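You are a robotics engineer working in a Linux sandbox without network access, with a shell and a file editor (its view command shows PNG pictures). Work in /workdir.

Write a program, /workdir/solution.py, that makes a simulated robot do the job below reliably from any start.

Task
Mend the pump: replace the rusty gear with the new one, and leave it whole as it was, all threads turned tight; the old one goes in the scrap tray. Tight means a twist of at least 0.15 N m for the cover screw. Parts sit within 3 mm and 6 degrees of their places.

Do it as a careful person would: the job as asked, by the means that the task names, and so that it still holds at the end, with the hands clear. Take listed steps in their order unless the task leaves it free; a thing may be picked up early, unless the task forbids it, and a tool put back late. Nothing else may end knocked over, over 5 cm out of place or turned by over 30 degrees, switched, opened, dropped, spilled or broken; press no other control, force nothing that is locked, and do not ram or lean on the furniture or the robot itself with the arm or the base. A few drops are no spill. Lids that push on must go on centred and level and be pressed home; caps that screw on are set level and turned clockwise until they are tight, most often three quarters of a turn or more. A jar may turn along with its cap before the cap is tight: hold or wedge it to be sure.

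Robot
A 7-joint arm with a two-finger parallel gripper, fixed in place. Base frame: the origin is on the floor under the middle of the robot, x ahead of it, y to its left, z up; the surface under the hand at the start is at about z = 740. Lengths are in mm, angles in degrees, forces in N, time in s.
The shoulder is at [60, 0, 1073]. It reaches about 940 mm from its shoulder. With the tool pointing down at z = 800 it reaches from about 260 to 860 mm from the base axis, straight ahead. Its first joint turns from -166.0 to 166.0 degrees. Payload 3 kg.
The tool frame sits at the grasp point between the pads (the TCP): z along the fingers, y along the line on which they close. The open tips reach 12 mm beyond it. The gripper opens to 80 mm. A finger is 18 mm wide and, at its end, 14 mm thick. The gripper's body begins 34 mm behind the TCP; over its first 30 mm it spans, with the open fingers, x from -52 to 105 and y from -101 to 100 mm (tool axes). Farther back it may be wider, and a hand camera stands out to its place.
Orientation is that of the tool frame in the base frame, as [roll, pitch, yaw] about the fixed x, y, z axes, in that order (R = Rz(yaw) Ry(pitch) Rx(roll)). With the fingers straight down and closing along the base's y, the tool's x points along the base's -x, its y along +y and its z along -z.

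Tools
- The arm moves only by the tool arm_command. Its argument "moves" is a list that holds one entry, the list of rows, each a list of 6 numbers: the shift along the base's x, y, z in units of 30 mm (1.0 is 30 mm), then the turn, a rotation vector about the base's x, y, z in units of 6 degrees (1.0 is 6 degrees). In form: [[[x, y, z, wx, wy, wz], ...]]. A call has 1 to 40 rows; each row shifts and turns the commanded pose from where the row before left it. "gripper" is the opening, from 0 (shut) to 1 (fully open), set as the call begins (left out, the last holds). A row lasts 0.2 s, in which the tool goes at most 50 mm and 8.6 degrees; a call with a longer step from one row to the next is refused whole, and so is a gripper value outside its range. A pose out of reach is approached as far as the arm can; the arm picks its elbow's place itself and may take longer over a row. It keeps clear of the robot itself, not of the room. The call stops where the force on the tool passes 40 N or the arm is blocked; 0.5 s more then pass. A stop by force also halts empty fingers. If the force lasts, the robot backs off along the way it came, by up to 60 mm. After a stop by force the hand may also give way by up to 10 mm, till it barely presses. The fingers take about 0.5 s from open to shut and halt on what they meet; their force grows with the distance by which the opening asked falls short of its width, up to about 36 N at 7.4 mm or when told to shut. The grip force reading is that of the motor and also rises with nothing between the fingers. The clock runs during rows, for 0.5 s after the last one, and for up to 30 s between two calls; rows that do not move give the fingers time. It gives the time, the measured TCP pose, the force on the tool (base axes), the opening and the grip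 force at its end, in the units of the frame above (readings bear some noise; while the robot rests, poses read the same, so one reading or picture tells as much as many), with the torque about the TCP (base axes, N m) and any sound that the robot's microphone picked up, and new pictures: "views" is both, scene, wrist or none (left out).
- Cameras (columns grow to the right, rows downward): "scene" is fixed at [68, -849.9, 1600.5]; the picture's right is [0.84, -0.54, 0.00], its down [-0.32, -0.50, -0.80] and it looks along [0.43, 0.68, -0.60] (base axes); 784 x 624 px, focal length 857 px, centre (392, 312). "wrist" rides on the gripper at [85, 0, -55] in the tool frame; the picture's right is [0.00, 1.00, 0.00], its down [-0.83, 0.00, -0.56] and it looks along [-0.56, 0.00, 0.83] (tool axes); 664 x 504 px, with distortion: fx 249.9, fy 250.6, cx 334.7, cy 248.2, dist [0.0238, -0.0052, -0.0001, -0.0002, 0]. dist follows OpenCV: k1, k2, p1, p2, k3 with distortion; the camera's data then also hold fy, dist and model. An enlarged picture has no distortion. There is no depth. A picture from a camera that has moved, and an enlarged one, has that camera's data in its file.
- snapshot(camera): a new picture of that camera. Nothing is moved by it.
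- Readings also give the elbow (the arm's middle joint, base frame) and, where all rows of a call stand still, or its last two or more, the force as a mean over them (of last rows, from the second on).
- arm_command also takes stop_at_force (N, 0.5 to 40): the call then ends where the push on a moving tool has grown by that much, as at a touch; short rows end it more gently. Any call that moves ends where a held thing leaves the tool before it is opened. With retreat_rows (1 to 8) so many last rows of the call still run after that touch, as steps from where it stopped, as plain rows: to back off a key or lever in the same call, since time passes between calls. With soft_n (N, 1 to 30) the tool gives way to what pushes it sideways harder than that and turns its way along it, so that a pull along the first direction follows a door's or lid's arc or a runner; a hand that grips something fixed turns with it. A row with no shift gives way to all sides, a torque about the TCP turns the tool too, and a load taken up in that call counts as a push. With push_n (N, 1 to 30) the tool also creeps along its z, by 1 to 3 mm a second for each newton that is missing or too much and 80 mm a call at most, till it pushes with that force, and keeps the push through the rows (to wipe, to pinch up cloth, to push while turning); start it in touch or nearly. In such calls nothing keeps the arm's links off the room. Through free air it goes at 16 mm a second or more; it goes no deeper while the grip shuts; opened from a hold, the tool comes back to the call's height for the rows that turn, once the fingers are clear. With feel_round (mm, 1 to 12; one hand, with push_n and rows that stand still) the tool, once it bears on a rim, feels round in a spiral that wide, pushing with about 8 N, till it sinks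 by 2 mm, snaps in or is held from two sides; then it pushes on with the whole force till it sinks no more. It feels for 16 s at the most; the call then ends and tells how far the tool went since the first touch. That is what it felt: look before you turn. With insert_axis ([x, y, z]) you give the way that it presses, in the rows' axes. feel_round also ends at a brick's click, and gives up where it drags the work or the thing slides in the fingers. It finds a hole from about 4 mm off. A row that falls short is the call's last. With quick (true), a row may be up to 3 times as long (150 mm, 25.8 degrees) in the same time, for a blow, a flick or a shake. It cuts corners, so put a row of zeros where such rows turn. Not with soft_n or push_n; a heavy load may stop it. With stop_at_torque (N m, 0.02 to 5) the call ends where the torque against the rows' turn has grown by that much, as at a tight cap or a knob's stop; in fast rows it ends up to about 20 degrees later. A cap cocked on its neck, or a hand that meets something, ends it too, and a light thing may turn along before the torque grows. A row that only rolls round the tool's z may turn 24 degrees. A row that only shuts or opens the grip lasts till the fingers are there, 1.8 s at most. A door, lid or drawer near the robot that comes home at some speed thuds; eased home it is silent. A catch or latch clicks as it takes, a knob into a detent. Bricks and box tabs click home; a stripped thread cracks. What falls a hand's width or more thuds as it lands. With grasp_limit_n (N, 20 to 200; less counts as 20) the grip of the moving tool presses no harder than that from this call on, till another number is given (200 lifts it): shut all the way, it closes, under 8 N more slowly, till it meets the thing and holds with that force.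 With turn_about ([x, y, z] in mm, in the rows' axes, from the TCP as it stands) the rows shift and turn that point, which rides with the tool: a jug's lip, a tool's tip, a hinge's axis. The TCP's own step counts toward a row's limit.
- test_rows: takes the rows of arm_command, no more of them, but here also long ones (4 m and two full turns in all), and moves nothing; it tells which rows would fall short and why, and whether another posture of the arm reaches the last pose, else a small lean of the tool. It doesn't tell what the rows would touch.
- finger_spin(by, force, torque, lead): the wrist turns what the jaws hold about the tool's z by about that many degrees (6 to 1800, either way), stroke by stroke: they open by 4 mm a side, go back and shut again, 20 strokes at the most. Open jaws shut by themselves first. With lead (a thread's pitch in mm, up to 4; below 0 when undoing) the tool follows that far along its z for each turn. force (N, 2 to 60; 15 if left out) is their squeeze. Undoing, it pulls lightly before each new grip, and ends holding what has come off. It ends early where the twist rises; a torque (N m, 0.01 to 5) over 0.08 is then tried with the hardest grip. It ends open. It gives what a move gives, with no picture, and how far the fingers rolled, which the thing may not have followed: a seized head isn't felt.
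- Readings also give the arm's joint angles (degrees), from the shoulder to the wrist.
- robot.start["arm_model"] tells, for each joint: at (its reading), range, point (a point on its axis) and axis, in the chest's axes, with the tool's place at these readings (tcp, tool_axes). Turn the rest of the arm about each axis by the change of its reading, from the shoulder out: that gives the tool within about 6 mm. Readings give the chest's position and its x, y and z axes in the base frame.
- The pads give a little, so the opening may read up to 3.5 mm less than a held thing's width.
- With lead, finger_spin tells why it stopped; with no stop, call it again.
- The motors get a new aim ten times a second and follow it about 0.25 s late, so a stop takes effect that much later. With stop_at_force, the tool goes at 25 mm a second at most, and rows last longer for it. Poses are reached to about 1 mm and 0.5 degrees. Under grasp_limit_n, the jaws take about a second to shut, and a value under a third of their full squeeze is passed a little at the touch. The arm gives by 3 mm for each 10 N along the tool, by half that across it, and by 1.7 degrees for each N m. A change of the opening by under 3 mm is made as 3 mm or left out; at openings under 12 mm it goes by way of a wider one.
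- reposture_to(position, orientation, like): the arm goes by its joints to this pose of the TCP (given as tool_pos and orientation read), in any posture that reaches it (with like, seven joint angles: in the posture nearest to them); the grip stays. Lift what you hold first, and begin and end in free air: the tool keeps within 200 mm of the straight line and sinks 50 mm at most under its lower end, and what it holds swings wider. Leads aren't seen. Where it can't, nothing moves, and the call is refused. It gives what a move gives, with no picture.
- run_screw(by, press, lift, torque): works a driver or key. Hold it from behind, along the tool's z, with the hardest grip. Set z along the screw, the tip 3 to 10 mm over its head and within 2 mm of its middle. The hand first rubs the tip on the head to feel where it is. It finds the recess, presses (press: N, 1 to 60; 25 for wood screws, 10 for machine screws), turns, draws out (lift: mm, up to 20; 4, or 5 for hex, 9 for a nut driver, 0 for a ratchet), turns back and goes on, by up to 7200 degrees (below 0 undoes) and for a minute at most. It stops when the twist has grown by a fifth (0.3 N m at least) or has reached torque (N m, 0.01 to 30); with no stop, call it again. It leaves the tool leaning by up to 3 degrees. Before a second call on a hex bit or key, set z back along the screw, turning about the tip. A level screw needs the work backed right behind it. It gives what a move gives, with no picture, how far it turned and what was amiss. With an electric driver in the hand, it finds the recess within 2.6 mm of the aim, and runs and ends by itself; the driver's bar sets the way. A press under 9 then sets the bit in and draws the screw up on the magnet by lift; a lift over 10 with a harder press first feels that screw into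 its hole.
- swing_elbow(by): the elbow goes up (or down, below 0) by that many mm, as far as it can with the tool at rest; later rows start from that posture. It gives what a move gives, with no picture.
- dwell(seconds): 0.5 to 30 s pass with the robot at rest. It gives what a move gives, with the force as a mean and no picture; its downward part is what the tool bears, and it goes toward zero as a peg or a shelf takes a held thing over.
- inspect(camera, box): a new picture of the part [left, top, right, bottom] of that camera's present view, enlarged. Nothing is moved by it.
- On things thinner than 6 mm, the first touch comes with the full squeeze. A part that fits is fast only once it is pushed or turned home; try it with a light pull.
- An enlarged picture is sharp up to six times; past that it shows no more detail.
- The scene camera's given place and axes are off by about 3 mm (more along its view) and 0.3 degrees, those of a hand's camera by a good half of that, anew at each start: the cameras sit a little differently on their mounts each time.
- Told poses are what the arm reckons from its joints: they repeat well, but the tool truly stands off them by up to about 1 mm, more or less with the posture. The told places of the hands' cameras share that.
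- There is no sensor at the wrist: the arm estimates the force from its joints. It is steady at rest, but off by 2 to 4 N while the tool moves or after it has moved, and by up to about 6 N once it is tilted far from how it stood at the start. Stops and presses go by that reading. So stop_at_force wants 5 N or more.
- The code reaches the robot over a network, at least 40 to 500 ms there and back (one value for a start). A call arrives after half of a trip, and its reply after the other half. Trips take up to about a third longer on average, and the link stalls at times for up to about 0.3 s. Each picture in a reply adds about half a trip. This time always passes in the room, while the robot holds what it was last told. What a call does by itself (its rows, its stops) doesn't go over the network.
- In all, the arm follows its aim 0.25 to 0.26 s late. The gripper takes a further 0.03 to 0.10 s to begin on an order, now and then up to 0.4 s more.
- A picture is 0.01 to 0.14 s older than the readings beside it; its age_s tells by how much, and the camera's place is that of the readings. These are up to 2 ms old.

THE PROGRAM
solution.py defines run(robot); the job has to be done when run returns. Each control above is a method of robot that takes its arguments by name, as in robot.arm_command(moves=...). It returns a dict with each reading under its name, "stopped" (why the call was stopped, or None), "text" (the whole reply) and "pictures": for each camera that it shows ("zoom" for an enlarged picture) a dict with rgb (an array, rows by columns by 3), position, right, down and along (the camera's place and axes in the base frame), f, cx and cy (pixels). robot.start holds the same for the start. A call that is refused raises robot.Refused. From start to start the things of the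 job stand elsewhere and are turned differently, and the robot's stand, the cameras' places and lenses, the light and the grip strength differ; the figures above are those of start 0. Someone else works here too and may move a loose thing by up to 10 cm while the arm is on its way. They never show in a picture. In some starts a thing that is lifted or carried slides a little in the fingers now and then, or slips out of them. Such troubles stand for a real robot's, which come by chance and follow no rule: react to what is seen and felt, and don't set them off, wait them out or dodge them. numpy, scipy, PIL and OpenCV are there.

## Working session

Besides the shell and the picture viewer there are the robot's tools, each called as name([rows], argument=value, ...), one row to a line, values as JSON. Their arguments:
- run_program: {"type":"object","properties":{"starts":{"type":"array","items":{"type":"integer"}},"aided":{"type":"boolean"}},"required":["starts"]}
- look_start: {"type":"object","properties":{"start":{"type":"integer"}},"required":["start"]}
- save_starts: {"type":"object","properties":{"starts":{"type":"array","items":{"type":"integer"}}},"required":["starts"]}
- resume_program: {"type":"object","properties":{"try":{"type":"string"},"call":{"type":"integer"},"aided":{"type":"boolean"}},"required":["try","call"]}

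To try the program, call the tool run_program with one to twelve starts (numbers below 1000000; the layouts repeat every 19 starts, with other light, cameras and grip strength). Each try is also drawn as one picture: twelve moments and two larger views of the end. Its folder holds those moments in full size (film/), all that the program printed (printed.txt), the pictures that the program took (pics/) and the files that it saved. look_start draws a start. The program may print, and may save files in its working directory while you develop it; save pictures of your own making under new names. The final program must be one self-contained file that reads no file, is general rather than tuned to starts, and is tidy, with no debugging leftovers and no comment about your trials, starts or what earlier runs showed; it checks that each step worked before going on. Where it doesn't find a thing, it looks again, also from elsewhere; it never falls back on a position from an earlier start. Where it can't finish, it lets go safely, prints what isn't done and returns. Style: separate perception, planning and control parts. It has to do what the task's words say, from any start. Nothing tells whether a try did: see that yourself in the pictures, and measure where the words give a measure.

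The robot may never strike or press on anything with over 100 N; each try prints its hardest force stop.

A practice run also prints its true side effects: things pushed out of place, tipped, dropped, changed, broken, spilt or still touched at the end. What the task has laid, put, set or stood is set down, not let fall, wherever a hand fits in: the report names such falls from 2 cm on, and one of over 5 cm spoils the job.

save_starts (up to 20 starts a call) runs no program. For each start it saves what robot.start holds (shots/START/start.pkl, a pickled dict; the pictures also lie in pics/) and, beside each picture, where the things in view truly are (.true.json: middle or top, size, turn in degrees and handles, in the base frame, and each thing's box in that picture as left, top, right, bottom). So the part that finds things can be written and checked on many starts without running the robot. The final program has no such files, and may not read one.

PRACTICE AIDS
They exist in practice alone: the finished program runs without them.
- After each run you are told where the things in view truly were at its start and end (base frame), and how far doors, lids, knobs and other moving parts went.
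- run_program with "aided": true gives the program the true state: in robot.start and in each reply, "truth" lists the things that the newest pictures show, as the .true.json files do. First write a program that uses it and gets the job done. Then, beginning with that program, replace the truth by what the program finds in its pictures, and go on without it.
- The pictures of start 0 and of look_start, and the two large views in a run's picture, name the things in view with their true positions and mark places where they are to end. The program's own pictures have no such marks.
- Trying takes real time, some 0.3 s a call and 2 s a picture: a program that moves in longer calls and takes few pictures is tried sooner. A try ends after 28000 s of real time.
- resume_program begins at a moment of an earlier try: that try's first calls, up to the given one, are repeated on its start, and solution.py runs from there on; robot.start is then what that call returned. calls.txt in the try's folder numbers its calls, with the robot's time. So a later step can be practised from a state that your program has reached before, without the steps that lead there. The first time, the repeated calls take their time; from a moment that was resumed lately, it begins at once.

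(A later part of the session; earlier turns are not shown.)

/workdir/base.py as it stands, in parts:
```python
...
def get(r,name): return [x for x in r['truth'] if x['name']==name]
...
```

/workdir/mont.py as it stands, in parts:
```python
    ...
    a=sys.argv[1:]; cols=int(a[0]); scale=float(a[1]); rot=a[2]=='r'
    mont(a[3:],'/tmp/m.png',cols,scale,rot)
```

run_program(starts=[38,39,40,41,42,43,44,45,46,47], aided=true)

```text
start 38: the program ran to its end; ended at 66 s after 36 calls; force stops 0; side effects: none; picture: runs/016_start38/film.png
truly, at the start (base frame, mm): drive gear middle [608.0, 65.0, 795.0], turned -90.0 degrees; new gear middle [559.0, -94.0, 764.0], turned 97.0 degrees; pump cover middle [608.0, 50.0, 800.0], turned -90.0 degrees; cover screw middle [589.0, 89.0, 801.0], turned -90.0 degrees; cover screw middle [627.0, 89.0, 801.0], turned -90.0 degrees; cover screw middle [589.0, 11.0, 801.0], turned -90.0 degrees; cover screw middle [627.0, 11.0, 801.0], turned -90.0 degrees; pump scrap top [538.0, -220.0, 744.0], turned -90.0 degrees; scrap tray middle [538.0, -220.0, 752.0], turned -90.0 degrees
truly, at the end (base frame, mm): drive gear middle [608.0, 65.0, 795.0], turned -90.0 degrees; new gear middle [508.0, 119.0, 757.0], turned 180.0 degrees; pump cover middle [608.0, 50.0, 800.0], turned -90.0 degrees; cover screw middle [589.0, 89.0, 801.0], turned -90.0 degrees; cover screw middle [627.0, 89.0, 801.0], turned -90.0 degrees; cover screw middle [589.0, 11.0, 801.0], turned -90.0 degrees; pump scrap top [538.0, -220.0, 744.0], turned -90.0 degrees; scrap tray middle [538.0, -220.0, 752.0], turned -90.0 degrees; die spring middle [803.0, 310.0, 765.0], turned -84.0 degrees; leaflet middle [945.0, -8.0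, 873.0], turned -93.0 degrees
     new gear [508.0, 119.0, 757.0] 180.0 90 [738.0, 777.0] [35.0, 35.0, 48.0]

start 39: the program ran to its end; ended at 69 s after 36 calls; force stops 0; side effects: none; picture: runs/016_start39/film.png
truly, at the start (base frame, mm): drive gear middle [349.0, 582.0, 795.0], turned -45.0 degrees; new gear middle [378.0, 445.0, 764.0], turned -81.0 degrees; pump cover middle [359.0, 571.0, 800.0], turned -45.0 degrees; cover screw middle [318.0, 585.0, 801.0], turned -45.0 degrees; cover screw middle [345.0, 612.0, 801.0], turned -45.0 degrees; cover screw middle [373.0, 530.0, 801.0], turned -45.0 degrees; cover screw middle [400.0, 557.0, 801.0], turned -45.0 degrees; pump scrap top [501.0, 331.0, 744.0], turned -45.0 degrees; yellow hex key middle [69.0, 791.0, 805.0], turned -45.0 degrees
truly, at the end (base frame, mm): drive gear middle [349.0, 582.0, 795.0], turned -45.0 degrees; new gear middle [227.0, 565.0, 760.0], turned -72.0 degrees; pump cover middle [359.0, 571.0, 800.0], turned -45.0 degrees; cover screw middle [318.0, 585.0, 801.0], turned -45.0 degrees; cover screw middle [345.0, 612.0, 801.0], turned -45.0 degrees; cover screw middle [373.0, 530.0, 801.0], turned -45.0 degrees; cover screw middle [400.0, 557.0, 801.0], turned -45.0 degrees; pump scrap top [501.0, 331.0, 744.0], turned -45.0 degrees; die spring middle [313.0, 893.0, 765.0], turned -39.0 degrees; scrap tray middle [501.0, 331.0, 752.0], turned -45.0 degrees; leaflet middle [637.0, 739.0, 873.0], turned -40.0 degrees
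     new gear [227.0, 565.0, 760.0] -72.0 46 [726.0, 794.0] [35.0, 35.0, 48.0]

start 40: the program ran to its end; ended at 65 s after 36 calls; force stops 0; side effects: none; picture: runs/016_start40/film.png
truly, at the start (base frame, mm): drive gear middle [419.0, 582.0, 795.0], turned -45.0 degrees; new gear middle [483.0, 670.0, 764.0], turned -92.0 degrees; pump cover middle [430.0, 571.0, 800.0], turned -45.0 degrees; cover screw middle [389.0, 585.0, 801.0], turned -45.0 degrees; cover screw middle [416.0, 612.0, 801.0], turned -45.0 degrees; cover screw middle [444.0, 530.0, 801.0], turned -45.0 degrees; cover screw middle [471.0, 557.0, 801.0], turned -45.0 degrees; pump scrap top [461.0, 426.0, 744.0], turned -145.0 degrees; yellow hex key middle [140.0, 791.0, 805.0], turned -45.0 degrees
truly, at the end (base frame, mm): drive gear middle [419.0, 582.0, 795.0], turned -45.0 degrees; new gear middle [249.0, 523.0, 758.0], turned -18.0 degrees; pump cover middle [430.0, 571.0, 800.0], turned -45.0 degrees; cover screw middle [389.0, 585.0, 801.0], turned -45.0 degrees; cover screw middle [416.0, 612.0, 801.0], turned -45.0 degrees; cover screw middle [444.0, 530.0, 801.0], turned -45.0 degrees; cover screw middle [471.0, 557.0, 801.0], turned -45.0 degrees; pump scrap top [461.0, 426.0, 744.0], turned -145.0 degrees; scrap tray middle [461.0, 426.0, 752.0], turned -145.0 degrees; yellow hex key middle [140.0, 791.0, 805.0], turned -45.0 degrees; die spring middle [384.0, 893.0, 765.0], turned -39.0 degrees
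     new gear [249.0, 523.0, 758.0] -18.0 126 [724.0, 792.0] [35.0, 35.0, 48.0]

start 41: the program ran to its end; ended at 69 s after 36 calls; force stops 0; side effects: none; picture: runs/016_start41/film.png
truly, at the start (base frame, mm): drive gear middle [419.0, 441.0, 795.0], turned -45.0 degrees; new gear middle [539.0, 429.0, 764.0], turned 62.0 degrees; pump cover middle [430.0, 430.0, 800.0], turned -45.0 degrees; cover screw middle [389.0, 444.0, 801.0], turned -45.0 degrees; cover screw middle [416.0, 471.0, 801.0], turned -45.0 degrees; cover screw middle [444.0, 389.0, 801.0], turned -45.0 degrees; cover screw middle [471.0, 416.0, 801.0], turned -45.0 degrees; pump scrap top [529.0, 280.0, 744.0], turned -133.0 degrees; scrap tray middle [529.0, 280.0, 752.0], turned -133.0 degrees
truly, at the end (base frame, mm): drive gear middle [419.0, 441.0, 795.0], turned -45.0 degrees; new gear middle [285.0, 410.0, 757.0], turned 137.0 degrees; pump cover middle [430.0, 430.0, 800.0], turned -45.0 degrees; cover screw middle [389.0, 444.0, 801.0], turned -45.0 degrees; cover screw middle [416.0, 471.0, 801.0], turned -45.0 degrees; cover screw middle [444.0, 389.0, 801.0], turned -45.0 degrees; pump scrap top [529.0, 280.0, 744.0], turned -133.0 degrees; yellow hex key middle [140.0, 649.0, 805.0], turned -45.0 degrees; scrap tray middle [529.0, 280.0, 752.0], turned -133.0 degrees; leaflet middle [632.0, 548.0, 873.0], turned -46.0 degrees; die spring middle [384.0, 752.0, 765.0], turned -39.0 degrees
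     new gear [285.0, 410.0, 757.0] 137.0 90 [736.0, 779.0] [35.0, 35.0, 48.0]

start 42: the program ran to its end; ended at 67 s after 36 calls; force stops 0; side effects: none; picture: runs/016_start42/film.png
truly, at the start (base frame, mm): drive gear middle [419.0, 653.0, 795.0], turned -45.0 degrees; new gear middle [394.0, 568.0, 764.0], turned -4.0 degrees; pump cover middle [430.0, 642.0, 800.0], turned -45.0 degrees; cover screw middle [389.0, 656.0, 801.0], turned -45.0 degrees; cover screw middle [416.0, 683.0, 801.0], turned -45.0 degrees; cover screw middle [444.0, 601.0, 801.0], turned -45.0 degrees; cover screw middle [471.0, 628.0, 801.0], turned -45.0 degrees; pump scrap top [550.0, 491.0, 744.0], turned 150.0 degrees
truly, at the end (base frame, mm): drive gear middle [419.0, 653.0, 795.0], turned -45.0 degrees; new gear middle [273.0, 618.0, 757.0], turned -50.0 degrees; pump cover middle [430.0, 642.0, 800.0], turned -45.0 degrees; cover screw middle [389.0, 656.0, 801.0], turned -45.0 degrees; cover screw middle [416.0, 683.0, 801.0], turned -45.0 degrees; cover screw middle [444.0, 601.0, 801.0], turned -45.0 degrees; pump scrap top [550.0, 491.0, 744.0], turned 150.0 degrees; scrap tray middle [550.0, 491.0, 752.0], turned 150.0 degrees; leaflet middle [687.0, 784.0, 873.0], turned -31.0 degrees
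     new gear [273.0, 618.0, 757.0] -50.0 90 [733.0, 782.0] [35.0, 35.0, 48.0]

start 43: the program ran to its end; ended at 77 s after 36 calls; force stops 0; side effects: none; picture: runs/016_start43/film.png
truly, at the start (base frame, mm): drive gear middle [419.0, 511.0, 795.0], turned -45.0 degrees; new gear middle [576.0, 521.0, 764.0], turned 9.0 degrees; pump cover middle [430.0, 501.0, 800.0], turned -45.0 degrees; cover screw middle [389.0, 515.0, 801.0], turned -45.0 degrees; cover screw middle [416.0, 542.0, 801.0], turned -45.0 degrees; cover screw middle [444.0, 460.0, 801.0], turned -45.0 degrees; cover screw middle [471.0, 486.0, 801.0], turned -45.0 degrees; pump scrap top [533.0, 355.0, 744.0], turned -134.0 degrees; scrap tray middle [533.0, 355.0, 752.0], turned -134.0 degrees
truly, at the end (base frame, mm): drive gear middle [419.0, 511.0, 795.0], turned -45.0 degrees; new gear middle [316.0, 515.0, 760.0], turned 1.0 degrees; pump cover middle [430.0, 501.0, 800.0], turned -45.0 degrees; cover screw middle [389.0, 515.0, 801.0], turned -45.0 degrees; cover screw middle [416.0, 542.0, 801.0], turned -45.0 degrees; cover screw middle [444.0, 460.0, 801.0], turned -45.0 degrees; cover screw middle [471.0, 486.0, 801.0], turned -45.0 degrees; pump scrap top [533.0, 355.0, 744.0], turned -134.0 degrees; scrap tray middle [533.0, 355.0, 752.0], turned -134.0 degrees; die spring middle [384.0, 822.0, 765.0], turned -39.0 degrees; leaflet middle [729.0, 649.0, 873.0], turned -57.0 degrees
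     new gear [316.0, 515.0, 760.0] 1.0 46 [726.0, 794.0] [35.0, 35.0, 48.0]

start 44: the program ran to its end; ended at 69 s after 36 calls; force stops 0; side effects: none; picture: runs/016_start44/film.png
truly, at the start (base frame, mm): drive gear middle [349.0, 582.0, 795.0], turned -45.0 degrees; new gear middle [432.0, 421.0, 764.0], turned -54.0 degrees; pump cover middle [359.0, 571.0, 800.0], turned -45.0 degrees; cover screw middle [318.0, 585.0, 801.0], turned -45.0 degrees; cover screw middle [345.0, 612.0, 801.0], turned -45.0 degrees; cover screw middle [373.0, 530.0, 801.0], turned -45.0 degrees; cover screw middle [400.0, 557.0, 801.0], turned -45.0 degrees; pump scrap top [501.0, 331.0, 744.0], turned -45.0 degrees; scrap tray middle [501.0, 331.0, 752.0], turned -45.0 degrees; leaflet middle [591.0, 689.0, 873.0], turned -43.0 degrees
truly, at the end (base frame, mm): drive gear middle [349.0, 582.0, 795.0], turned -45.0 degrees; new gear middle [248.0, 544.0, 758.0], turned 164.0 degrees; pump cover middle [359.0, 571.0, 800.0], turned -45.0 degrees; cover screw middle [318.0, 585.0, 801.0], turned -45.0 degrees; cover screw middle [345.0, 612.0, 801.0], turned -45.0 degrees; cover screw middle [373.0, 530.0, 801.0], turned -45.0 degrees; cover screw middle [400.0, 557.0, 801.0], turned -45.0 degrees; pump scrap top [501.0, 331.0, 744.0], turned -45.0 degrees; scrap tray middle [501.0, 331.0, 752.0], turned -45.0 degrees; leaflet middle [591.0, 689.0, 873.0], turned -43.0 degrees; die spring middle [313.0, 893.0, 765.0], turned -39.0 degrees
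     new gear [248.0, 544.0, 758.0] 164.0 126 [727.0, 790.0] [35.0, 35.0, 48.0]

start 45: the program ran to its end; ended at 75 s after 36 calls; force stops 0; side effects: none; picture: runs/016_start45/film.png
truly, at the start (base frame, mm): drive gear middle [455.0, 547.0, 795.0], turned -45.0 degrees; new gear middle [631.0, 531.0, 764.0], turned 10.0 degrees; pump cover middle [465.0, 536.0, 800.0], turned -45.0 degrees; cover screw middle [424.0, 550.0, 801.0], turned -45.0 degrees; cover screw middle [451.0, 577.0, 801.0], turned -45.0 degrees; cover screw middle [479.0, 495.0, 801.0], turned -45.0 degrees; cover screw middle [506.0, 522.0, 801.0], turned -45.0 degrees; pump scrap top [569.0, 382.0, 744.0], turned 115.0 degrees; yellow hex key middle [175.0, 755.0, 805.0], turned -45.0 degrees; scrap tray middle [569.0, 382.0, 752.0], turned 115.0 degrees
truly, at the end (base frame, mm): drive gear middle [455.0, 547.0, 795.0], turned -45.0 degrees; new gear middle [334.0, 531.0, 760.0], turned -1.0 degrees; pump cover middle [465.0, 536.0, 800.0], turned -45.0 degrees; cover screw middle [424.0, 550.0, 801.0], turned -45.0 degrees; cover screw middle [451.0, 577.0, 801.0], turned -45.0 degrees; cover screw middle [479.0, 495.0, 801.0], turned -45.0 degrees; cover screw middle [506.0, 522.0, 801.0], turned -45.0 degrees; pump scrap top [569.0, 382.0, 744.0], turned 115.0 degrees; scrap tray middle [569.0, 382.0, 752.0], turned 115.0 degrees; die spring middle [419.0, 858.0, 765.0], turned -39.0 degrees; leaflet middle [686.0, 767.0, 873.0], turned -47.0 degrees
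     new gear [334.0, 531.0, 760.0] -1.0 46 [726.0, 794.0] [35.0, 35.0, 48.0]

start 46: the program ran to its end; ended at 71 s after 36 calls; force stops 0; side effects: none; picture: runs/016_start46/film.png
truly, at the start (base frame, mm): drive gear middle [490.0, 582.0, 795.0], turned -45.0 degrees; new gear middle [526.0, 651.0, 764.0], turned -19.0 degrees; pump cover middle [501.0, 571.0, 800.0], turned -45.0 degrees; cover screw middle [460.0, 585.0, 801.0], turned -45.0 degrees; cover screw middle [486.0, 612.0, 801.0], turned -45.0 degrees; cover screw middle [515.0, 530.0, 801.0], turned -45.0 degrees; cover screw middle [542.0, 557.0, 801.0], turned -45.0 degrees; pump scrap top [609.0, 418.0, 744.0], turned 166.0 degrees; scrap tray middle [609.0, 418.0, 752.0], turned 166.0 degrees
truly, at the end (base frame, mm): drive gear middle [490.0, 582.0, 795.0], turned -45.0 degrees; new gear middle [293.0, 489.0, 760.0], turned -26.0 degrees; pump cover middle [501.0, 571.0, 800.0], turned -45.0 degrees; cover screw middle [460.0, 585.0, 801.0], turned -45.0 degrees; cover screw middle [486.0, 612.0, 801.0], turned -45.0 degrees; cover screw middle [515.0, 530.0, 801.0], turned -45.0 degrees; cover screw middle [542.0, 557.0, 801.0], turned -45.0 degrees; pump scrap top [609.0, 418.0, 744.0], turned 166.0 degrees; scrap tray middle [609.0, 418.0, 752.0], turned 166.0 degrees; die spring middle [455.0, 893.0, 765.0], turned -39.0 degrees
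     new gear [293.0, 489.0, 760.0] -26.0 46 [727.0, 793.0] [35.0, 35.0, 48.0]

start 47: the program ran to its end; ended at 68 s after 37 calls; force stops 0; side effects: none; picture: runs/016_start47/film.png
truly, at the start (base frame, mm): drive gear middle [419.0, 441.0, 795.0], turned -45.0 degrees; new gear middle [719.0, 327.0, 764.0], turned -25.0 degrees; pump cover middle [430.0, 430.0, 800.0], turned -45.0 degrees; cover screw middle [389.0, 444.0, 801.0], turned -45.0 degrees; cover screw middle [416.0, 471.0, 801.0], turned -45.0 degrees; cover screw middle [444.0, 389.0, 801.0], turned -45.0 degrees; cover screw middle [471.0, 416.0, 801.0], turned -45.0 degrees; pump scrap top [571.0, 189.0, 744.0], turned -45.0 degrees; scrap tray middle [571.0, 189.0, 752.0], turned -45.0 degrees
truly, at the end (base frame, mm): drive gear middle [419.0, 441.0, 795.0], turned -45.0 degrees; new gear middle [276.0, 406.0, 757.0], turned -47.0 degrees; pump cover middle [430.0, 430.0, 800.0], turned -45.0 degrees; cover screw middle [389.0, 444.0, 801.0], turned -45.0 degrees; cover screw middle [416.0, 471.0, 801.0], turned -45.0 degrees; cover screw middle [444.0, 389.0, 801.0], turned -45.0 degrees; cover screw middle [471.0, 416.0, 801.0], turned -45.0 degrees; pump scrap top [571.0, 189.0, 744.0], turned -45.0 degrees; die spring middle [384.0, 752.0, 765.0], turned -39.0 degrees; scrap tray middle [571.0, 189.0, 752.0], turned -45.0 degrees; leaflet middle [649.0, 637.0, 873.0], turned -33.0 degrees
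     new gear [276.0, 406.0, 757.0] -47.0 90 [735.0, 780.0] [35.0, 35.0, 48.0]
```

run_program(starts=[48,49,50,51,52,53,54,55,56], aided=true)

```text
start 48: the program ran to its end; ended at 66 s after 36 calls; force stops 0; side effects: none; picture: runs/017_start48/film.png
truly, at the start (base frame, mm): drive gear middle [384.0, 617.0, 795.0], turned -45.0 degrees; new gear middle [331.0, 520.0, 764.0], turned -131.0 degrees; pump cover middle [395.0, 607.0, 800.0], turned -45.0 degrees; cover screw middle [354.0, 621.0, 801.0], turned -45.0 degrees; cover screw middle [380.0, 648.0, 801.0], turned -45.0 degrees; cover screw middle [409.0, 566.0, 801.0], turned -45.0 degrees; cover screw middle [436.0, 593.0, 801.0], turned -45.0 degrees; pump scrap top [529.0, 443.0, 744.0], turned -137.0 degrees; scrap tray middle [529.0, 443.0, 752.0], turned -137.0 degrees
truly, at the end (base frame, mm): drive gear middle [384.0, 617.0, 795.0], turned -45.0 degrees; new gear middle [237.0, 577.0, 758.0], turned 36.0 degrees; pump cover middle [395.0, 607.0, 800.0], turned -45.0 degrees; cover screw middle [354.0, 621.0, 801.0], turned -45.0 degrees; cover screw middle [380.0, 648.0, 801.0], turned -45.0 degrees; cover screw middle [409.0, 566.0, 801.0], turned -45.0 degrees; cover screw middle [436.0, 593.0, 801.0], turned -45.0 degrees; pump scrap top [529.0, 443.0, 744.0], turned -137.0 degrees; scrap tray middle [529.0, 443.0, 752.0], turned -137.0 degrees; die spring middle [349.0, 928.0, 765.0], turned -39.0 degrees; leaflet middle [607.0, 790.0, 873.0], turned -61.0 degrees
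     new gear [237.0, 577.0, 758.0] 36.0 126 [729.0, 787.0] [35.0, 35.0, 48.0]

start 49: the program ran to its end; ended at 66 s after 36 calls; force stops 0; side effects: none; picture: runs/017_start49/film.png
truly, at the start (base frame, mm): drive gear middle [278.0, 582.0, 795.0], turned -45.0 degrees; new gear middle [351.0, 655.0, 764.0], turned -37.0 degrees; pump cover middle [289.0, 571.0, 800.0], turned -45.0 degrees; cover screw middle [247.0, 585.0, 801.0], turned -45.0 degrees; cover screw middle [274.0, 612.0, 801.0], turned -45.0 degrees; cover screw middle [303.0, 530.0, 801.0], turned -45.0 degrees; cover screw middle [330.0, 557.0, 801.0], turned -45.0 degrees; pump scrap top [386.0, 410.0, 744.0], turned 176.0 degrees; yellow hex key middle [-1.0, 791.0, 805.0], turned -45.0 degrees
truly, at the end (base frame, mm): drive gear middle [278.0, 582.0, 795.0], turned -45.0 degrees; new gear middle [152.0, 565.0, 760.0], turned -40.0 degrees; pump cover middle [289.0, 571.0, 800.0], turned -45.0 degrees; cover screw middle [247.0, 585.0, 801.0], turned -45.0 degrees; cover screw middle [274.0, 612.0, 801.0], turned -45.0 degrees; cover screw middle [303.0, 530.0, 801.0], turned -45.0 degrees; cover screw middle [330.0, 557.0, 801.0], turned -45.0 degrees; pump scrap top [386.0, 410.0, 744.0], turned 176.0 degrees; scrap tray middle [386.0, 410.0, 752.0], turned 176.0 degrees; die spring middle [243.0, 893.0, 765.0], turned -39.0 degrees; leaflet middle [581.0, 700.0, 873.0], turned -39.0 degrees
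     new gear [152.0, 565.0, 760.0] -40.0 46 [727.0, 793.0] [35.0, 35.0, 48.0]

start 50: the program ran to its end; ended at 76 s after 36 calls; force stops 0; side effects: none; picture: runs/017_start50/film.png
truly, at the start (base frame, mm): drive gear middle [455.0, 547.0, 795.0], turned -45.0 degrees; new gear middle [552.0, 586.0, 764.0], turned -123.0 degrees; pump cover middle [465.0, 536.0, 800.0], turned -45.0 degrees; cover screw middle [424.0, 550.0, 801.0], turned -45.0 degrees; cover screw middle [451.0, 577.0, 801.0], turned -45.0 degrees; cover screw middle [479.0, 495.0, 801.0], turned -45.0 degrees; cover screw middle [506.0, 522.0, 801.0], turned -45.0 degrees; pump scrap top [524.0, 392.0, 744.0], turned 113.0 degrees; scrap tray middle [524.0, 392.0, 752.0], turned 113.0 degrees; yellow hex key middle [175.0, 755.0, 805.0], turned -45.0 degrees
truly, at the end (base frame, mm): drive gear middle [455.0, 547.0, 795.0], turned -45.0 degrees; new gear middle [320.0, 517.0, 757.0], turned -44.0 degrees; pump cover middle [465.0, 536.0, 800.0], turned -45.0 degrees; cover screw middle [424.0, 550.0, 801.0], turned -45.0 degrees; cover screw middle [451.0, 577.0, 801.0], turned -45.0 degrees; cover screw middle [479.0, 495.0, 801.0], turned -45.0 degrees; cover screw middle [506.0, 522.0, 801.0], turned -45.0 degrees; pump scrap top [524.0, 392.0, 744.0], turned 113.0 degrees; scrap tray middle [524.0, 392.0, 752.0], turned 113.0 degrees; die spring middle [419.0, 858.0, 765.0], turned -39.0 degrees; leaflet middle [736.0, 647.0, 873.0], turned -57.0 degrees
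     new gear [320.0, 517.0, 757.0] -44.0 90 [737.0, 778.0] [35.0, 35.0, 48.0]

start 51: the program ran to its end; ended at 71 s after 36 calls; force stops 0; side effects: none; picture: runs/017_start51/film.png
truly, at the start (base frame, mm): drive gear middle [278.0, 511.0, 795.0], turned -45.0 degrees; new gear middle [455.0, 481.0, 764.0], turned 171.0 degrees; pump cover middle [289.0, 501.0, 800.0], turned -45.0 degrees; cover screw middle [247.0, 515.0, 801.0], turned -45.0 degrees; cover screw middle [274.0, 542.0, 801.0], turned -45.0 degrees; cover screw middle [303.0, 460.0, 801.0], turned -45.0 degrees; cover screw middle [330.0, 486.0, 801.0], turned -45.0 degrees; pump scrap top [430.0, 260.0, 744.0], turned -45.0 degrees; scrap tray middle [430.0, 260.0, 752.0], turned -45.0 degrees
truly, at the end (base frame, mm): drive gear middle [278.0, 511.0, 795.0], turned -45.0 degrees; new gear middle [122.0, 463.0, 757.0], turned 134.0 degrees; pump cover middle [289.0, 501.0, 800.0], turned -45.0 degrees; cover screw middle [247.0, 515.0, 801.0], turned -45.0 degrees; cover screw middle [274.0, 542.0, 801.0], turned -45.0 degrees; pump scrap top [430.0, 260.0, 744.0], turned -45.0 degrees; scrap tray middle [430.0, 260.0, 752.0], turned -45.0 degrees
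     new gear [122.0, 463.0, 757.0] 134.0 90 [733.0, 782.0] [35.0, 35.0, 48.0]

start 52: the program ran to its end; ended at 82 s after 36 calls; force stops 0; side effects: none; picture: runs/017_start52/film.png
truly, at the start (base frame, mm): drive gear middle [313.0, 617.0, 795.0], turned -45.0 degrees; new gear middle [384.0, 694.0, 764.0], turned -133.0 degrees; pump cover middle [324.0, 607.0, 800.0], turned -45.0 degrees; cover screw middle [283.0, 621.0, 801.0], turned -45.0 degrees; cover screw middle [310.0, 648.0, 801.0], turned -45.0 degrees; cover screw middle [338.0, 566.0, 801.0], turned -45.0 degrees; cover screw middle [365.0, 593.0, 801.0], turned -45.0 degrees; pump scrap top [465.0, 366.0, 744.0], turned -45.0 degrees; scrap tray middle [465.0, 366.0, 752.0], turned -45.0 degrees
truly, at the end (base frame, mm): drive gear middle [313.0, 617.0, 795.0], turned -45.0 degrees; new gear middle [189.0, 599.0, 760.0], turned -130.0 degrees; pump cover middle [324.0, 607.0, 800.0], turned -45.0 degrees; cover screw middle [283.0, 621.0, 801.0], turned -45.0 degrees; cover screw middle [310.0, 648.0, 801.0], turned -45.0 degrees; cover screw middle [338.0, 566.0, 801.0], turned -45.0 degrees; cover screw middle [365.0, 593.0, 801.0], turned -45.0 degrees; pump scrap top [465.0, 366.0, 744.0], turned -45.0 degrees; die spring middle [278.0, 928.0, 765.0], turned -39.0 degrees; leaflet middle [557.0, 727.0, 873.0], turned -48.0 degrees; scrap tray middle [465.0, 366.0, 752.0], turned -45.0 degrees
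     new gear [189.0, 599.0, 760.0] -130.0 46 [730.0, 791.0] [35.0, 35.0, 48.0]

start 53: the program ran to its end; ended at 82 s after 36 calls; force stops 0; side effects: none; picture: runs/017_start53/film.png
truly, at the start (base frame, mm): drive gear middle [608.0, 65.0, 795.0], turned -90.0 degrees; new gear middle [738.0, -167.0, 764.0], turned -43.0 degrees; pump cover middle [608.0, 50.0, 800.0], turned -90.0 degrees; cover screw middle [589.0, 89.0, 801.0], turned -90.0 degrees; cover screw middle [627.0, 89.0, 801.0], turned -90.0 degrees; cover screw middle [589.0, 11.0, 801.0], turned -90.0 degrees; cover screw middle [627.0, 11.0, 801.0], turned -90.0 degrees; pump scrap top [538.0, -220.0, 744.0], turned -90.0 degrees; scrap tray middle [538.0, -220.0, 752.0], turned -90.0 degrees
truly, at the end (base frame, mm): drive gear middle [608.0, 65.0, 795.0], turned -90.0 degrees; new gear middle [477.0, 141.0, 757.0], turned -93.0 degrees; pump cover middle [608.0, 50.0, 800.0], turned -90.0 degrees; cover screw middle [589.0, 89.0, 801.0], turned -90.0 degrees; cover screw middle [627.0, 89.0, 801.0], turned -90.0 degrees; pump scrap top [538.0, -220.0, 744.0], turned -90.0 degrees; scrap tray middle [538.0, -220.0, 752.0], turned -90.0 degrees
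     new gear [477.0, 141.0, 757.0] -93.0 90 [733.0, 782.0] [35.0, 35.0, 48.0]

start 54: the program ran to its end; ended at 67 s after 36 calls; force stops 0; side effects: none; picture: runs/017_start54/film.png
truly, at the start (base frame, mm): drive gear middle [455.0, 476.0, 795.0], turned -45.0 degrees; new gear middle [585.0, 352.0, 764.0], turned 176.0 degrees; pump cover middle [465.0, 465.0, 800.0], turned -45.0 degrees; cover screw middle [424.0, 479.0, 801.0], turned -45.0 degrees; cover screw middle [451.0, 506.0, 801.0], turned -45.0 degrees; cover screw middle [479.0, 424.0, 801.0], turned -45.0 degrees; cover screw middle [506.0, 451.0, 801.0], turned -45.0 degrees; pump scrap top [607.0, 225.0, 744.0], turned -45.0 degrees; yellow hex key middle [175.0, 684.0, 805.0], turned -45.0 degrees
truly, at the end (base frame, mm): drive gear middle [455.0, 476.0, 795.0], turned -45.0 degrees; new gear middle [353.0, 436.0, 758.0], turned -104.0 degrees; pump cover middle [465.0, 465.0, 800.0], turned -45.0 degrees; cover screw middle [424.0, 479.0, 801.0], turned -45.0 degrees; cover screw middle [451.0, 506.0, 801.0], turned -45.0 degrees; cover screw middle [479.0, 424.0, 801.0], turned -45.0 degrees; cover screw middle [506.0, 451.0, 801.0], turned -45.0 degrees; pump scrap top [607.0, 225.0, 744.0], turned -45.0 degrees; scrap tray middle [607.0, 225.0, 752.0], turned -45.0 degrees; die spring middle [419.0, 787.0, 765.0], turned -39.0 degrees; leaflet middle [742.0, 619.0, 873.0], turned -49.0 degrees
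     new gear [353.0, 436.0, 758.0] -104.0 126 [724.0, 792.0] [35.0, 35.0, 48.0]

start 55: the program ran to its end; ended at 75 s after 36 calls; force stops 0; side effects: none; picture: runs/017_start55/film.png
truly, at the start (base frame, mm): drive gear middle [419.0, 441.0, 795.0], turned -45.0 degrees; new gear middle [337.0, 453.0, 764.0], turned 50.0 degrees; pump cover middle [430.0, 430.0, 800.0], turned -45.0 degrees; cover screw middle [389.0, 444.0, 801.0], turned -45.0 degrees; cover screw middle [416.0, 471.0, 801.0], turned -45.0 degrees; cover screw middle [444.0, 389.0, 801.0], turned -45.0 degrees; cover screw middle [471.0, 416.0, 801.0], turned -45.0 degrees; pump scrap top [499.0, 279.0, 744.0], turned 102.0 degrees; yellow hex key middle [140.0, 649.0, 805.0], turned -45.0 degrees
truly, at the end (base frame, mm): drive gear middle [419.0, 441.0, 795.0], turned -45.0 degrees; new gear middle [259.0, 471.0, 758.0], turned 25.0 degrees; pump cover middle [430.0, 430.0, 800.0], turned -45.0 degrees; cover screw middle [389.0, 444.0, 801.0], turned -45.0 degrees; cover screw middle [444.0, 389.0, 801.0], turned -45.0 degrees; cover screw middle [471.0, 416.0, 801.0], turned -45.0 degrees; pump scrap top [499.0, 279.0, 744.0], turned 102.0 degrees; die spring middle [384.0, 752.0, 765.0], turned -39.0 degrees; scrap tray middle [499.0, 279.0, 752.0], turned 102.0 degrees
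     new gear [259.0, 471.0, 758.0] 25.0 126 [727.0, 790.0] [35.0, 35.0, 48.0]

start 56: the program ran to its end; ended at 64 s after 36 calls; force stops 0; side effects: none; picture: runs/017_start56/film.png
truly, at the start (base frame, mm): drive gear middle [419.0, 653.0, 795.0], turned -45.0 degrees; new gear middle [408.0, 534.0, 764.0], turned 38.0 degrees; pump cover middle [430.0, 642.0, 800.0], turned -45.0 degrees; cover screw middle [389.0, 656.0, 801.0], turned -45.0 degrees; cover screw middle [416.0, 683.0, 801.0], turned -45.0 degrees; cover screw middle [444.0, 601.0, 801.0], turned -45.0 degrees; cover screw middle [471.0, 628.0, 801.0], turned -45.0 degrees; pump scrap top [520.0, 502.0, 744.0], turned 134.0 degrees; yellow hex key middle [140.0, 861.0, 805.0], turned -45.0 degrees
truly, at the end (base frame, mm): drive gear middle [419.0, 653.0, 795.0], turned -45.0 degrees; new gear middle [284.0, 623.0, 757.0], turned -45.0 degrees; pump cover middle [430.0, 642.0, 800.0], turned -45.0 degrees; cover screw middle [389.0, 656.0, 801.0], turned -45.0 degrees; cover screw middle [416.0, 683.0, 801.0], turned -45.0 degrees; cover screw middle [444.0, 601.0, 801.0], turned -45.0 degrees; cover screw middle [471.0, 628.0, 801.0], turned -45.0 degrees; pump scrap top [520.0, 502.0, 744.0], turned 134.0 degrees; yellow hex key middle [140.0, 861.0, 805.0], turned -45.0 degrees; scrap tray middle [520.0, 502.0, 752.0], turned 134.0 degrees; die spring middle [384.0, 964.0, 765.0], turned -39.0 degrees; leaflet middle [642.0, 850.0, 873.0], turned -61.0 degrees
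     new gear [284.0, 623.0, 757.0] -45.0 90 [738.0, 777.0] [35.0, 35.0, 48.0]
```

```bash
cd /workdir; cat > dev.py <<'EOF'
import pickle, glob, numpy as np, cv2
def load(path):
    L=pickle.load(open(path,'rb'))
    for e in L:
        e['pic']['rgb']=cv2.imdecode(e['pic'].pop('png'),cv2.IMREAD_COLOR)
    return L
def logs(*runs):
    f=[p for r in runs for p in glob.glob(f'/workdir/runs/{r}_start*/log.pkl')]
    return sorted(f,key=lambda p:int(p.split('start')[-1].split('/')[0]))
def sel(L,tag,cam=None): return [e for e in L if e['tag']==tag and (cam is None or e['cam']==cam)]
def tr(e,name): return [x for x in (e['truth'] or []) if x['name']==name]
def montage(ims,cols,scale=1.0,rot=False,path='/tmp/m.png',labels=None):
    ims=[cv2.resize(i[::-1,::-1] if rot else i,None,fx=scale,fy=scale,interpolation=cv2.INTER_AREA) for i in ims]
    ims=[cv2.cvtColor(i,cv2.COLOR_GRAY2RGB) if i.ndim==2 else i for i in ims]
    h=max(i.shape[0] for i in ims); w=max(i.shape[1] for i in ims)
    out=np.zeros((h*-(-len(ims)//cols),w*cols,3),np.uint8)
    for k,i in enumerate(ims):
        out[k//cols*h:k//cols*h+i.shape[0],k%cols*w:k%cols*w+i.shape[1]]=i
        if labels: cv2.putText(out,str(labels[k]),(k%cols*w+3,k//cols*h+14),0,0.45,(255,255,0),1)
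    cv2.imwrite(path,out[:,:,::-1])
EOF
python3 - <<'EOF'
from dev import *
F=logs('016','017'); print(len(F))
ims=[]
for f in [F[1],F[3],F[8]]:
    L=load(f); ims+=[e['pic']['rgb'] for e in sel(L,'survey')]
    if f==F[1]: ims+=[e['pic']['rgb'] for e in sel(L,'surveyzoom')]
montage(ims,4,0.62,True)
ims=[]
for f in F[:8]:
    L=load(f); ims+=[e['pic']['rgb'] for e in sel(L,'gearzoom')[:2]+sel(L,'handzoom')+sel(L,'lyingzoom')]
montage(ims,6,0.4,True,'/tmp/m2.png')
EOF
```

```text
19
```

View /tmp/m.png

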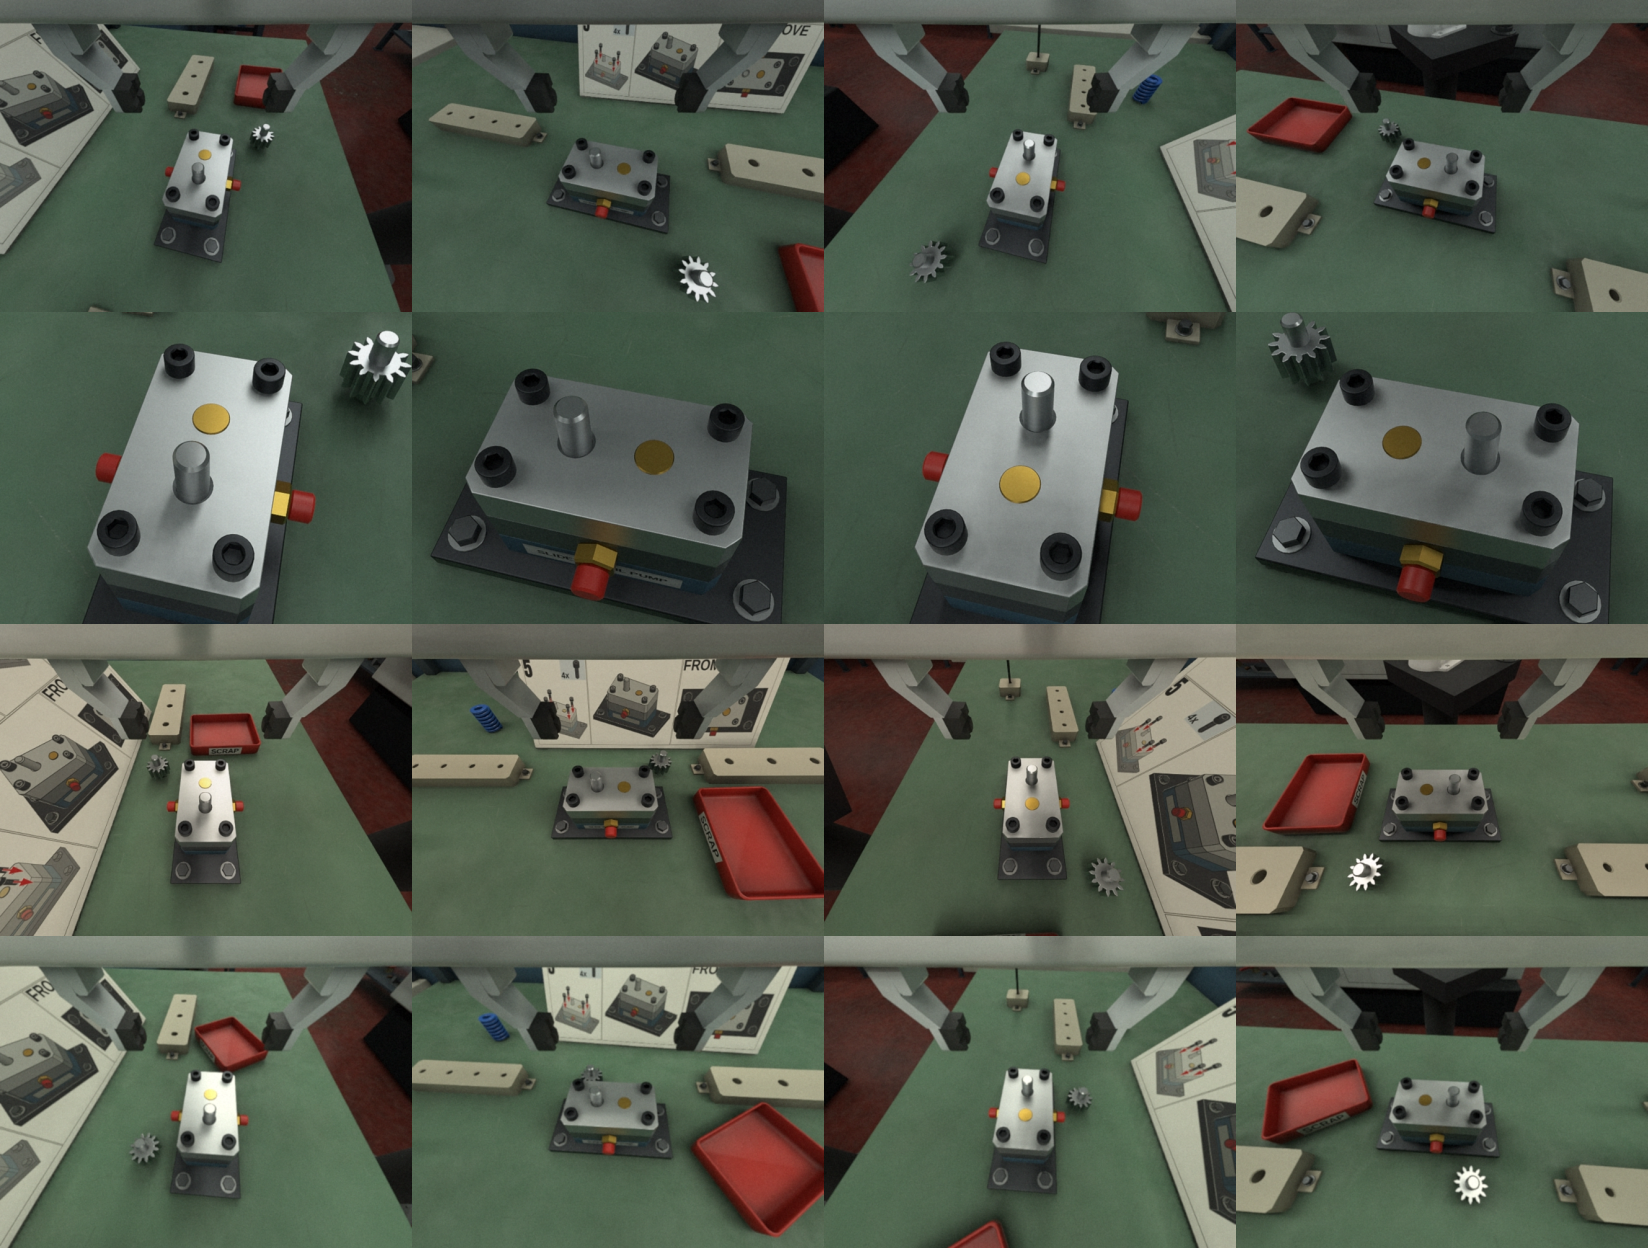

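View /tmp/m2.png

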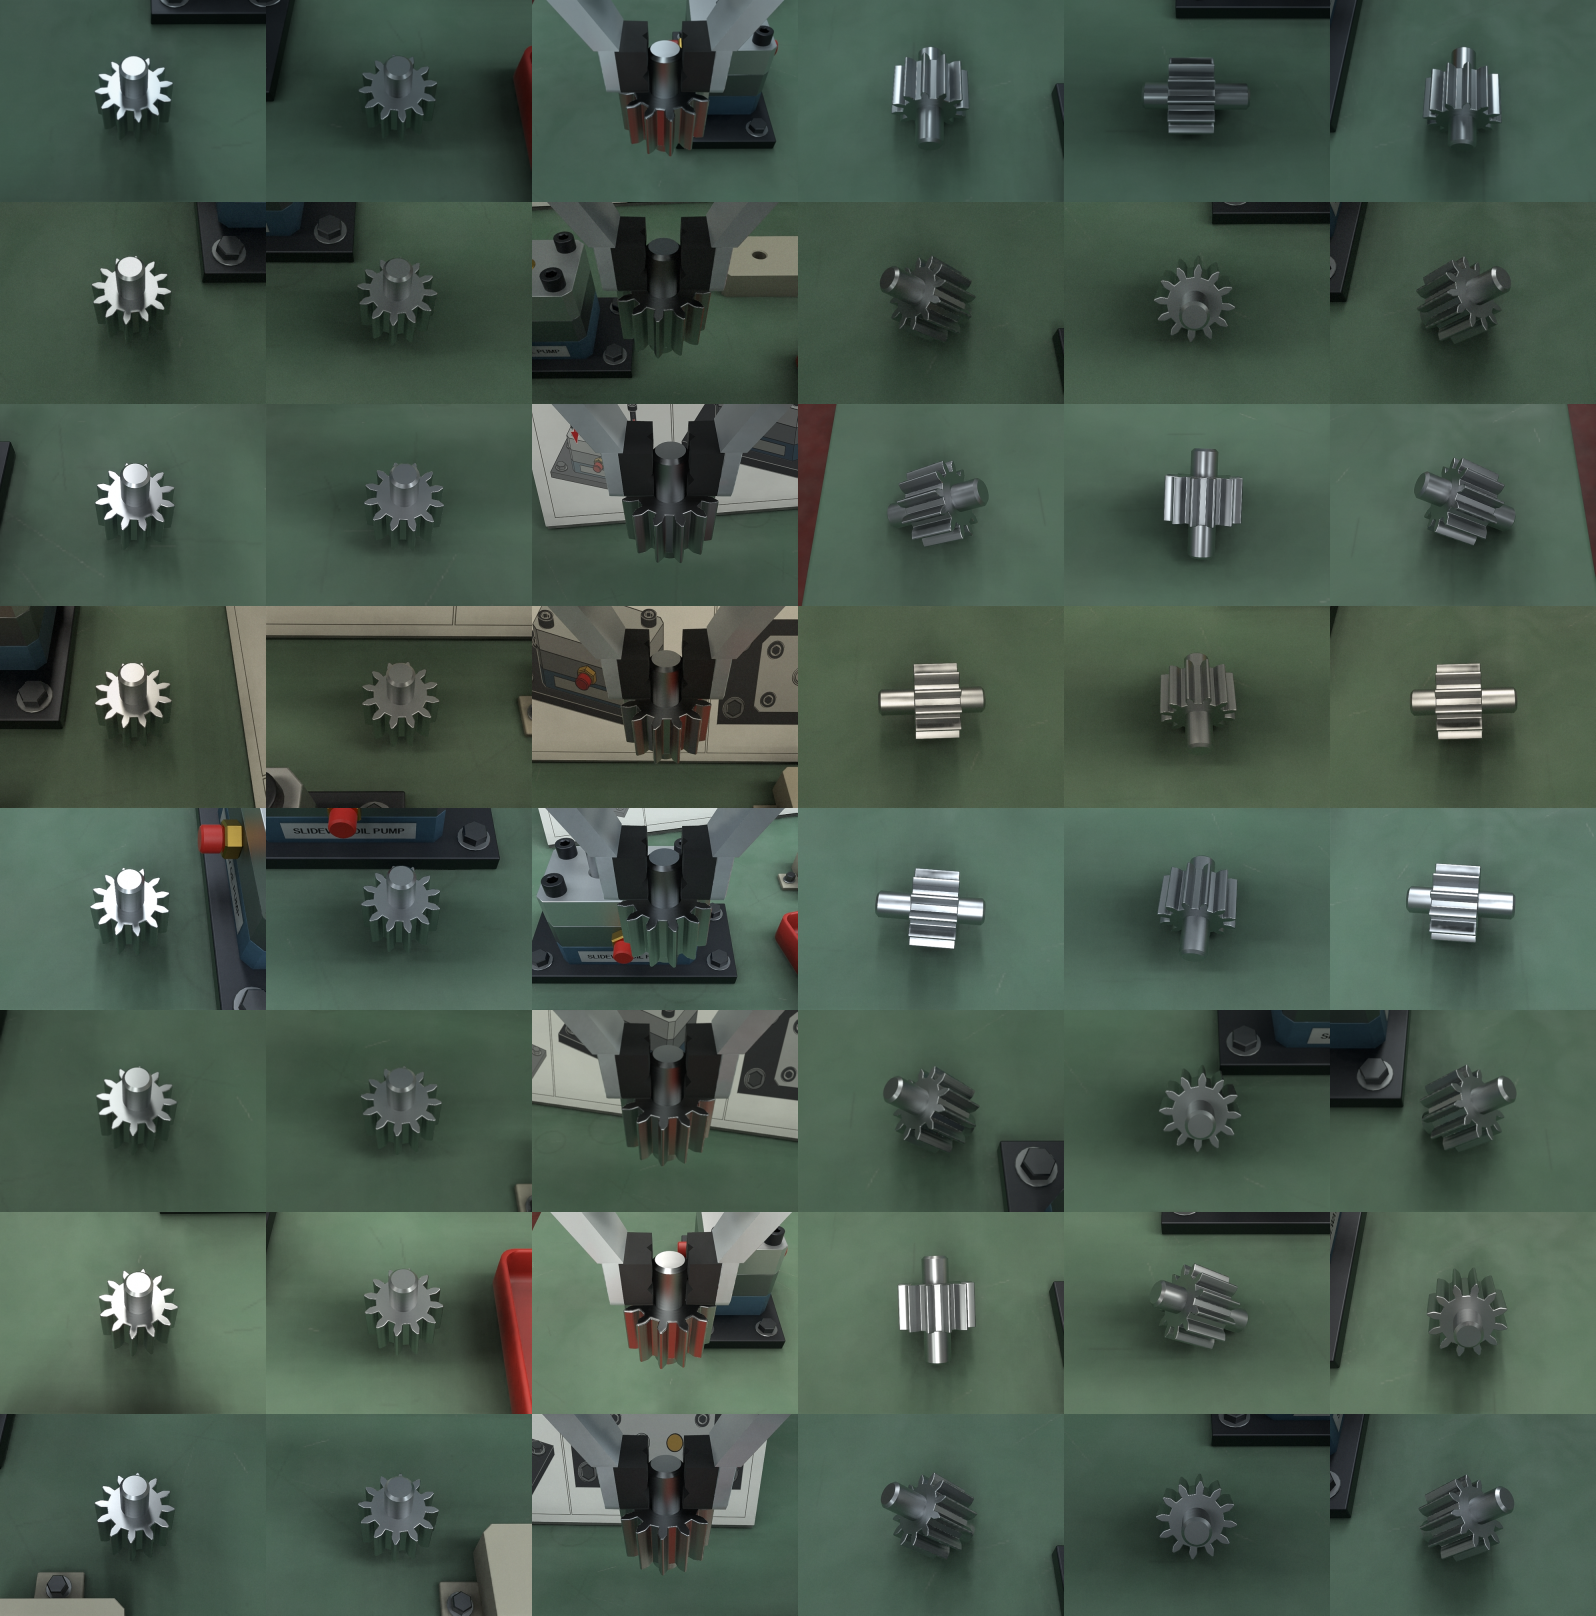

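```bash
cd /workdir; cat >> dev.py <<'EOF'
from scipy.spatial.transform import Rotation as Rot
def proj(p,X):
    q=(X-np.array(p['position']))@np.array([p['right'],p['down'],p['along']]).T
    x,y=q[...,0]/q[...,2],q[...,1]/q[...,2]
    if 'dist' in p:
        k1,k2,p1,p2,_=p['dist']; r=x*x+y*y; k=1+k1*r+k2*r*r
        x,y=x*k+2*p1*x*y+p2*(r+2*x*x),y*k+p1*(r+2*y*y)+2*p2*x*y
    return np.stack([p['f']*x+p['cx'],p.get('fy',p['f'])*y+p['cy']],-1)
def ortho(p,c,th,hx,hy,res,grid=10):
    u,v=np.meshgrid(np.arange(-hx,hx,res),np.arange(-hy,hy,res))
    X=np.array(c)+Rot.from_euler('z',th,degrees=True).apply(np.c_[-v.ravel(),-u.ravel(),0*u.ravel()])
    uv=proj(p,X).reshape(*u.shape,2).astype('f')
    im=cv2.remap(p['rgb'],uv[...,0],uv[...,1],cv2.INTER_CUBIC)
    im=(255*(im/255.)**0.7).astype('u1')
    for g in np.arange(-100,101,grid):
        for h in np.arange(-100,101,grid): cv2.circle(im,(int(round((g+hx)/res)),int(round((h+hy)/res))),1,(255,0,255) if g or h else (0,255,255),-1)
    return im
EOF
python3 - <<'EOF'
from dev import *
import json
L=load(logs('016')[0])
z=sel(L,'surveyzoom'); w=sel(L,'survey')
ims=[ortho(z[1]['pic'],[608,50,810],0,60,40,0.15),ortho(z[1]['pic'],[608,50,750],0,80,55,0.2)]
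def pic(n):
    p=json.load(open(n+'.json')); p['rgb']=cv2.imread(n+'.png')[:,:,::-1].copy(); return p
ims+=[ortho(pic('runs/010_start19/pics/177_zoom'),[608,50,790],0,60,40,0.15),ortho(sel(L,'gearzoom')[1]['pic'],[559,-94,772],7,30,20,0.075,5)]
montage(ims,2)
EOF
```

```text
(no output)
```

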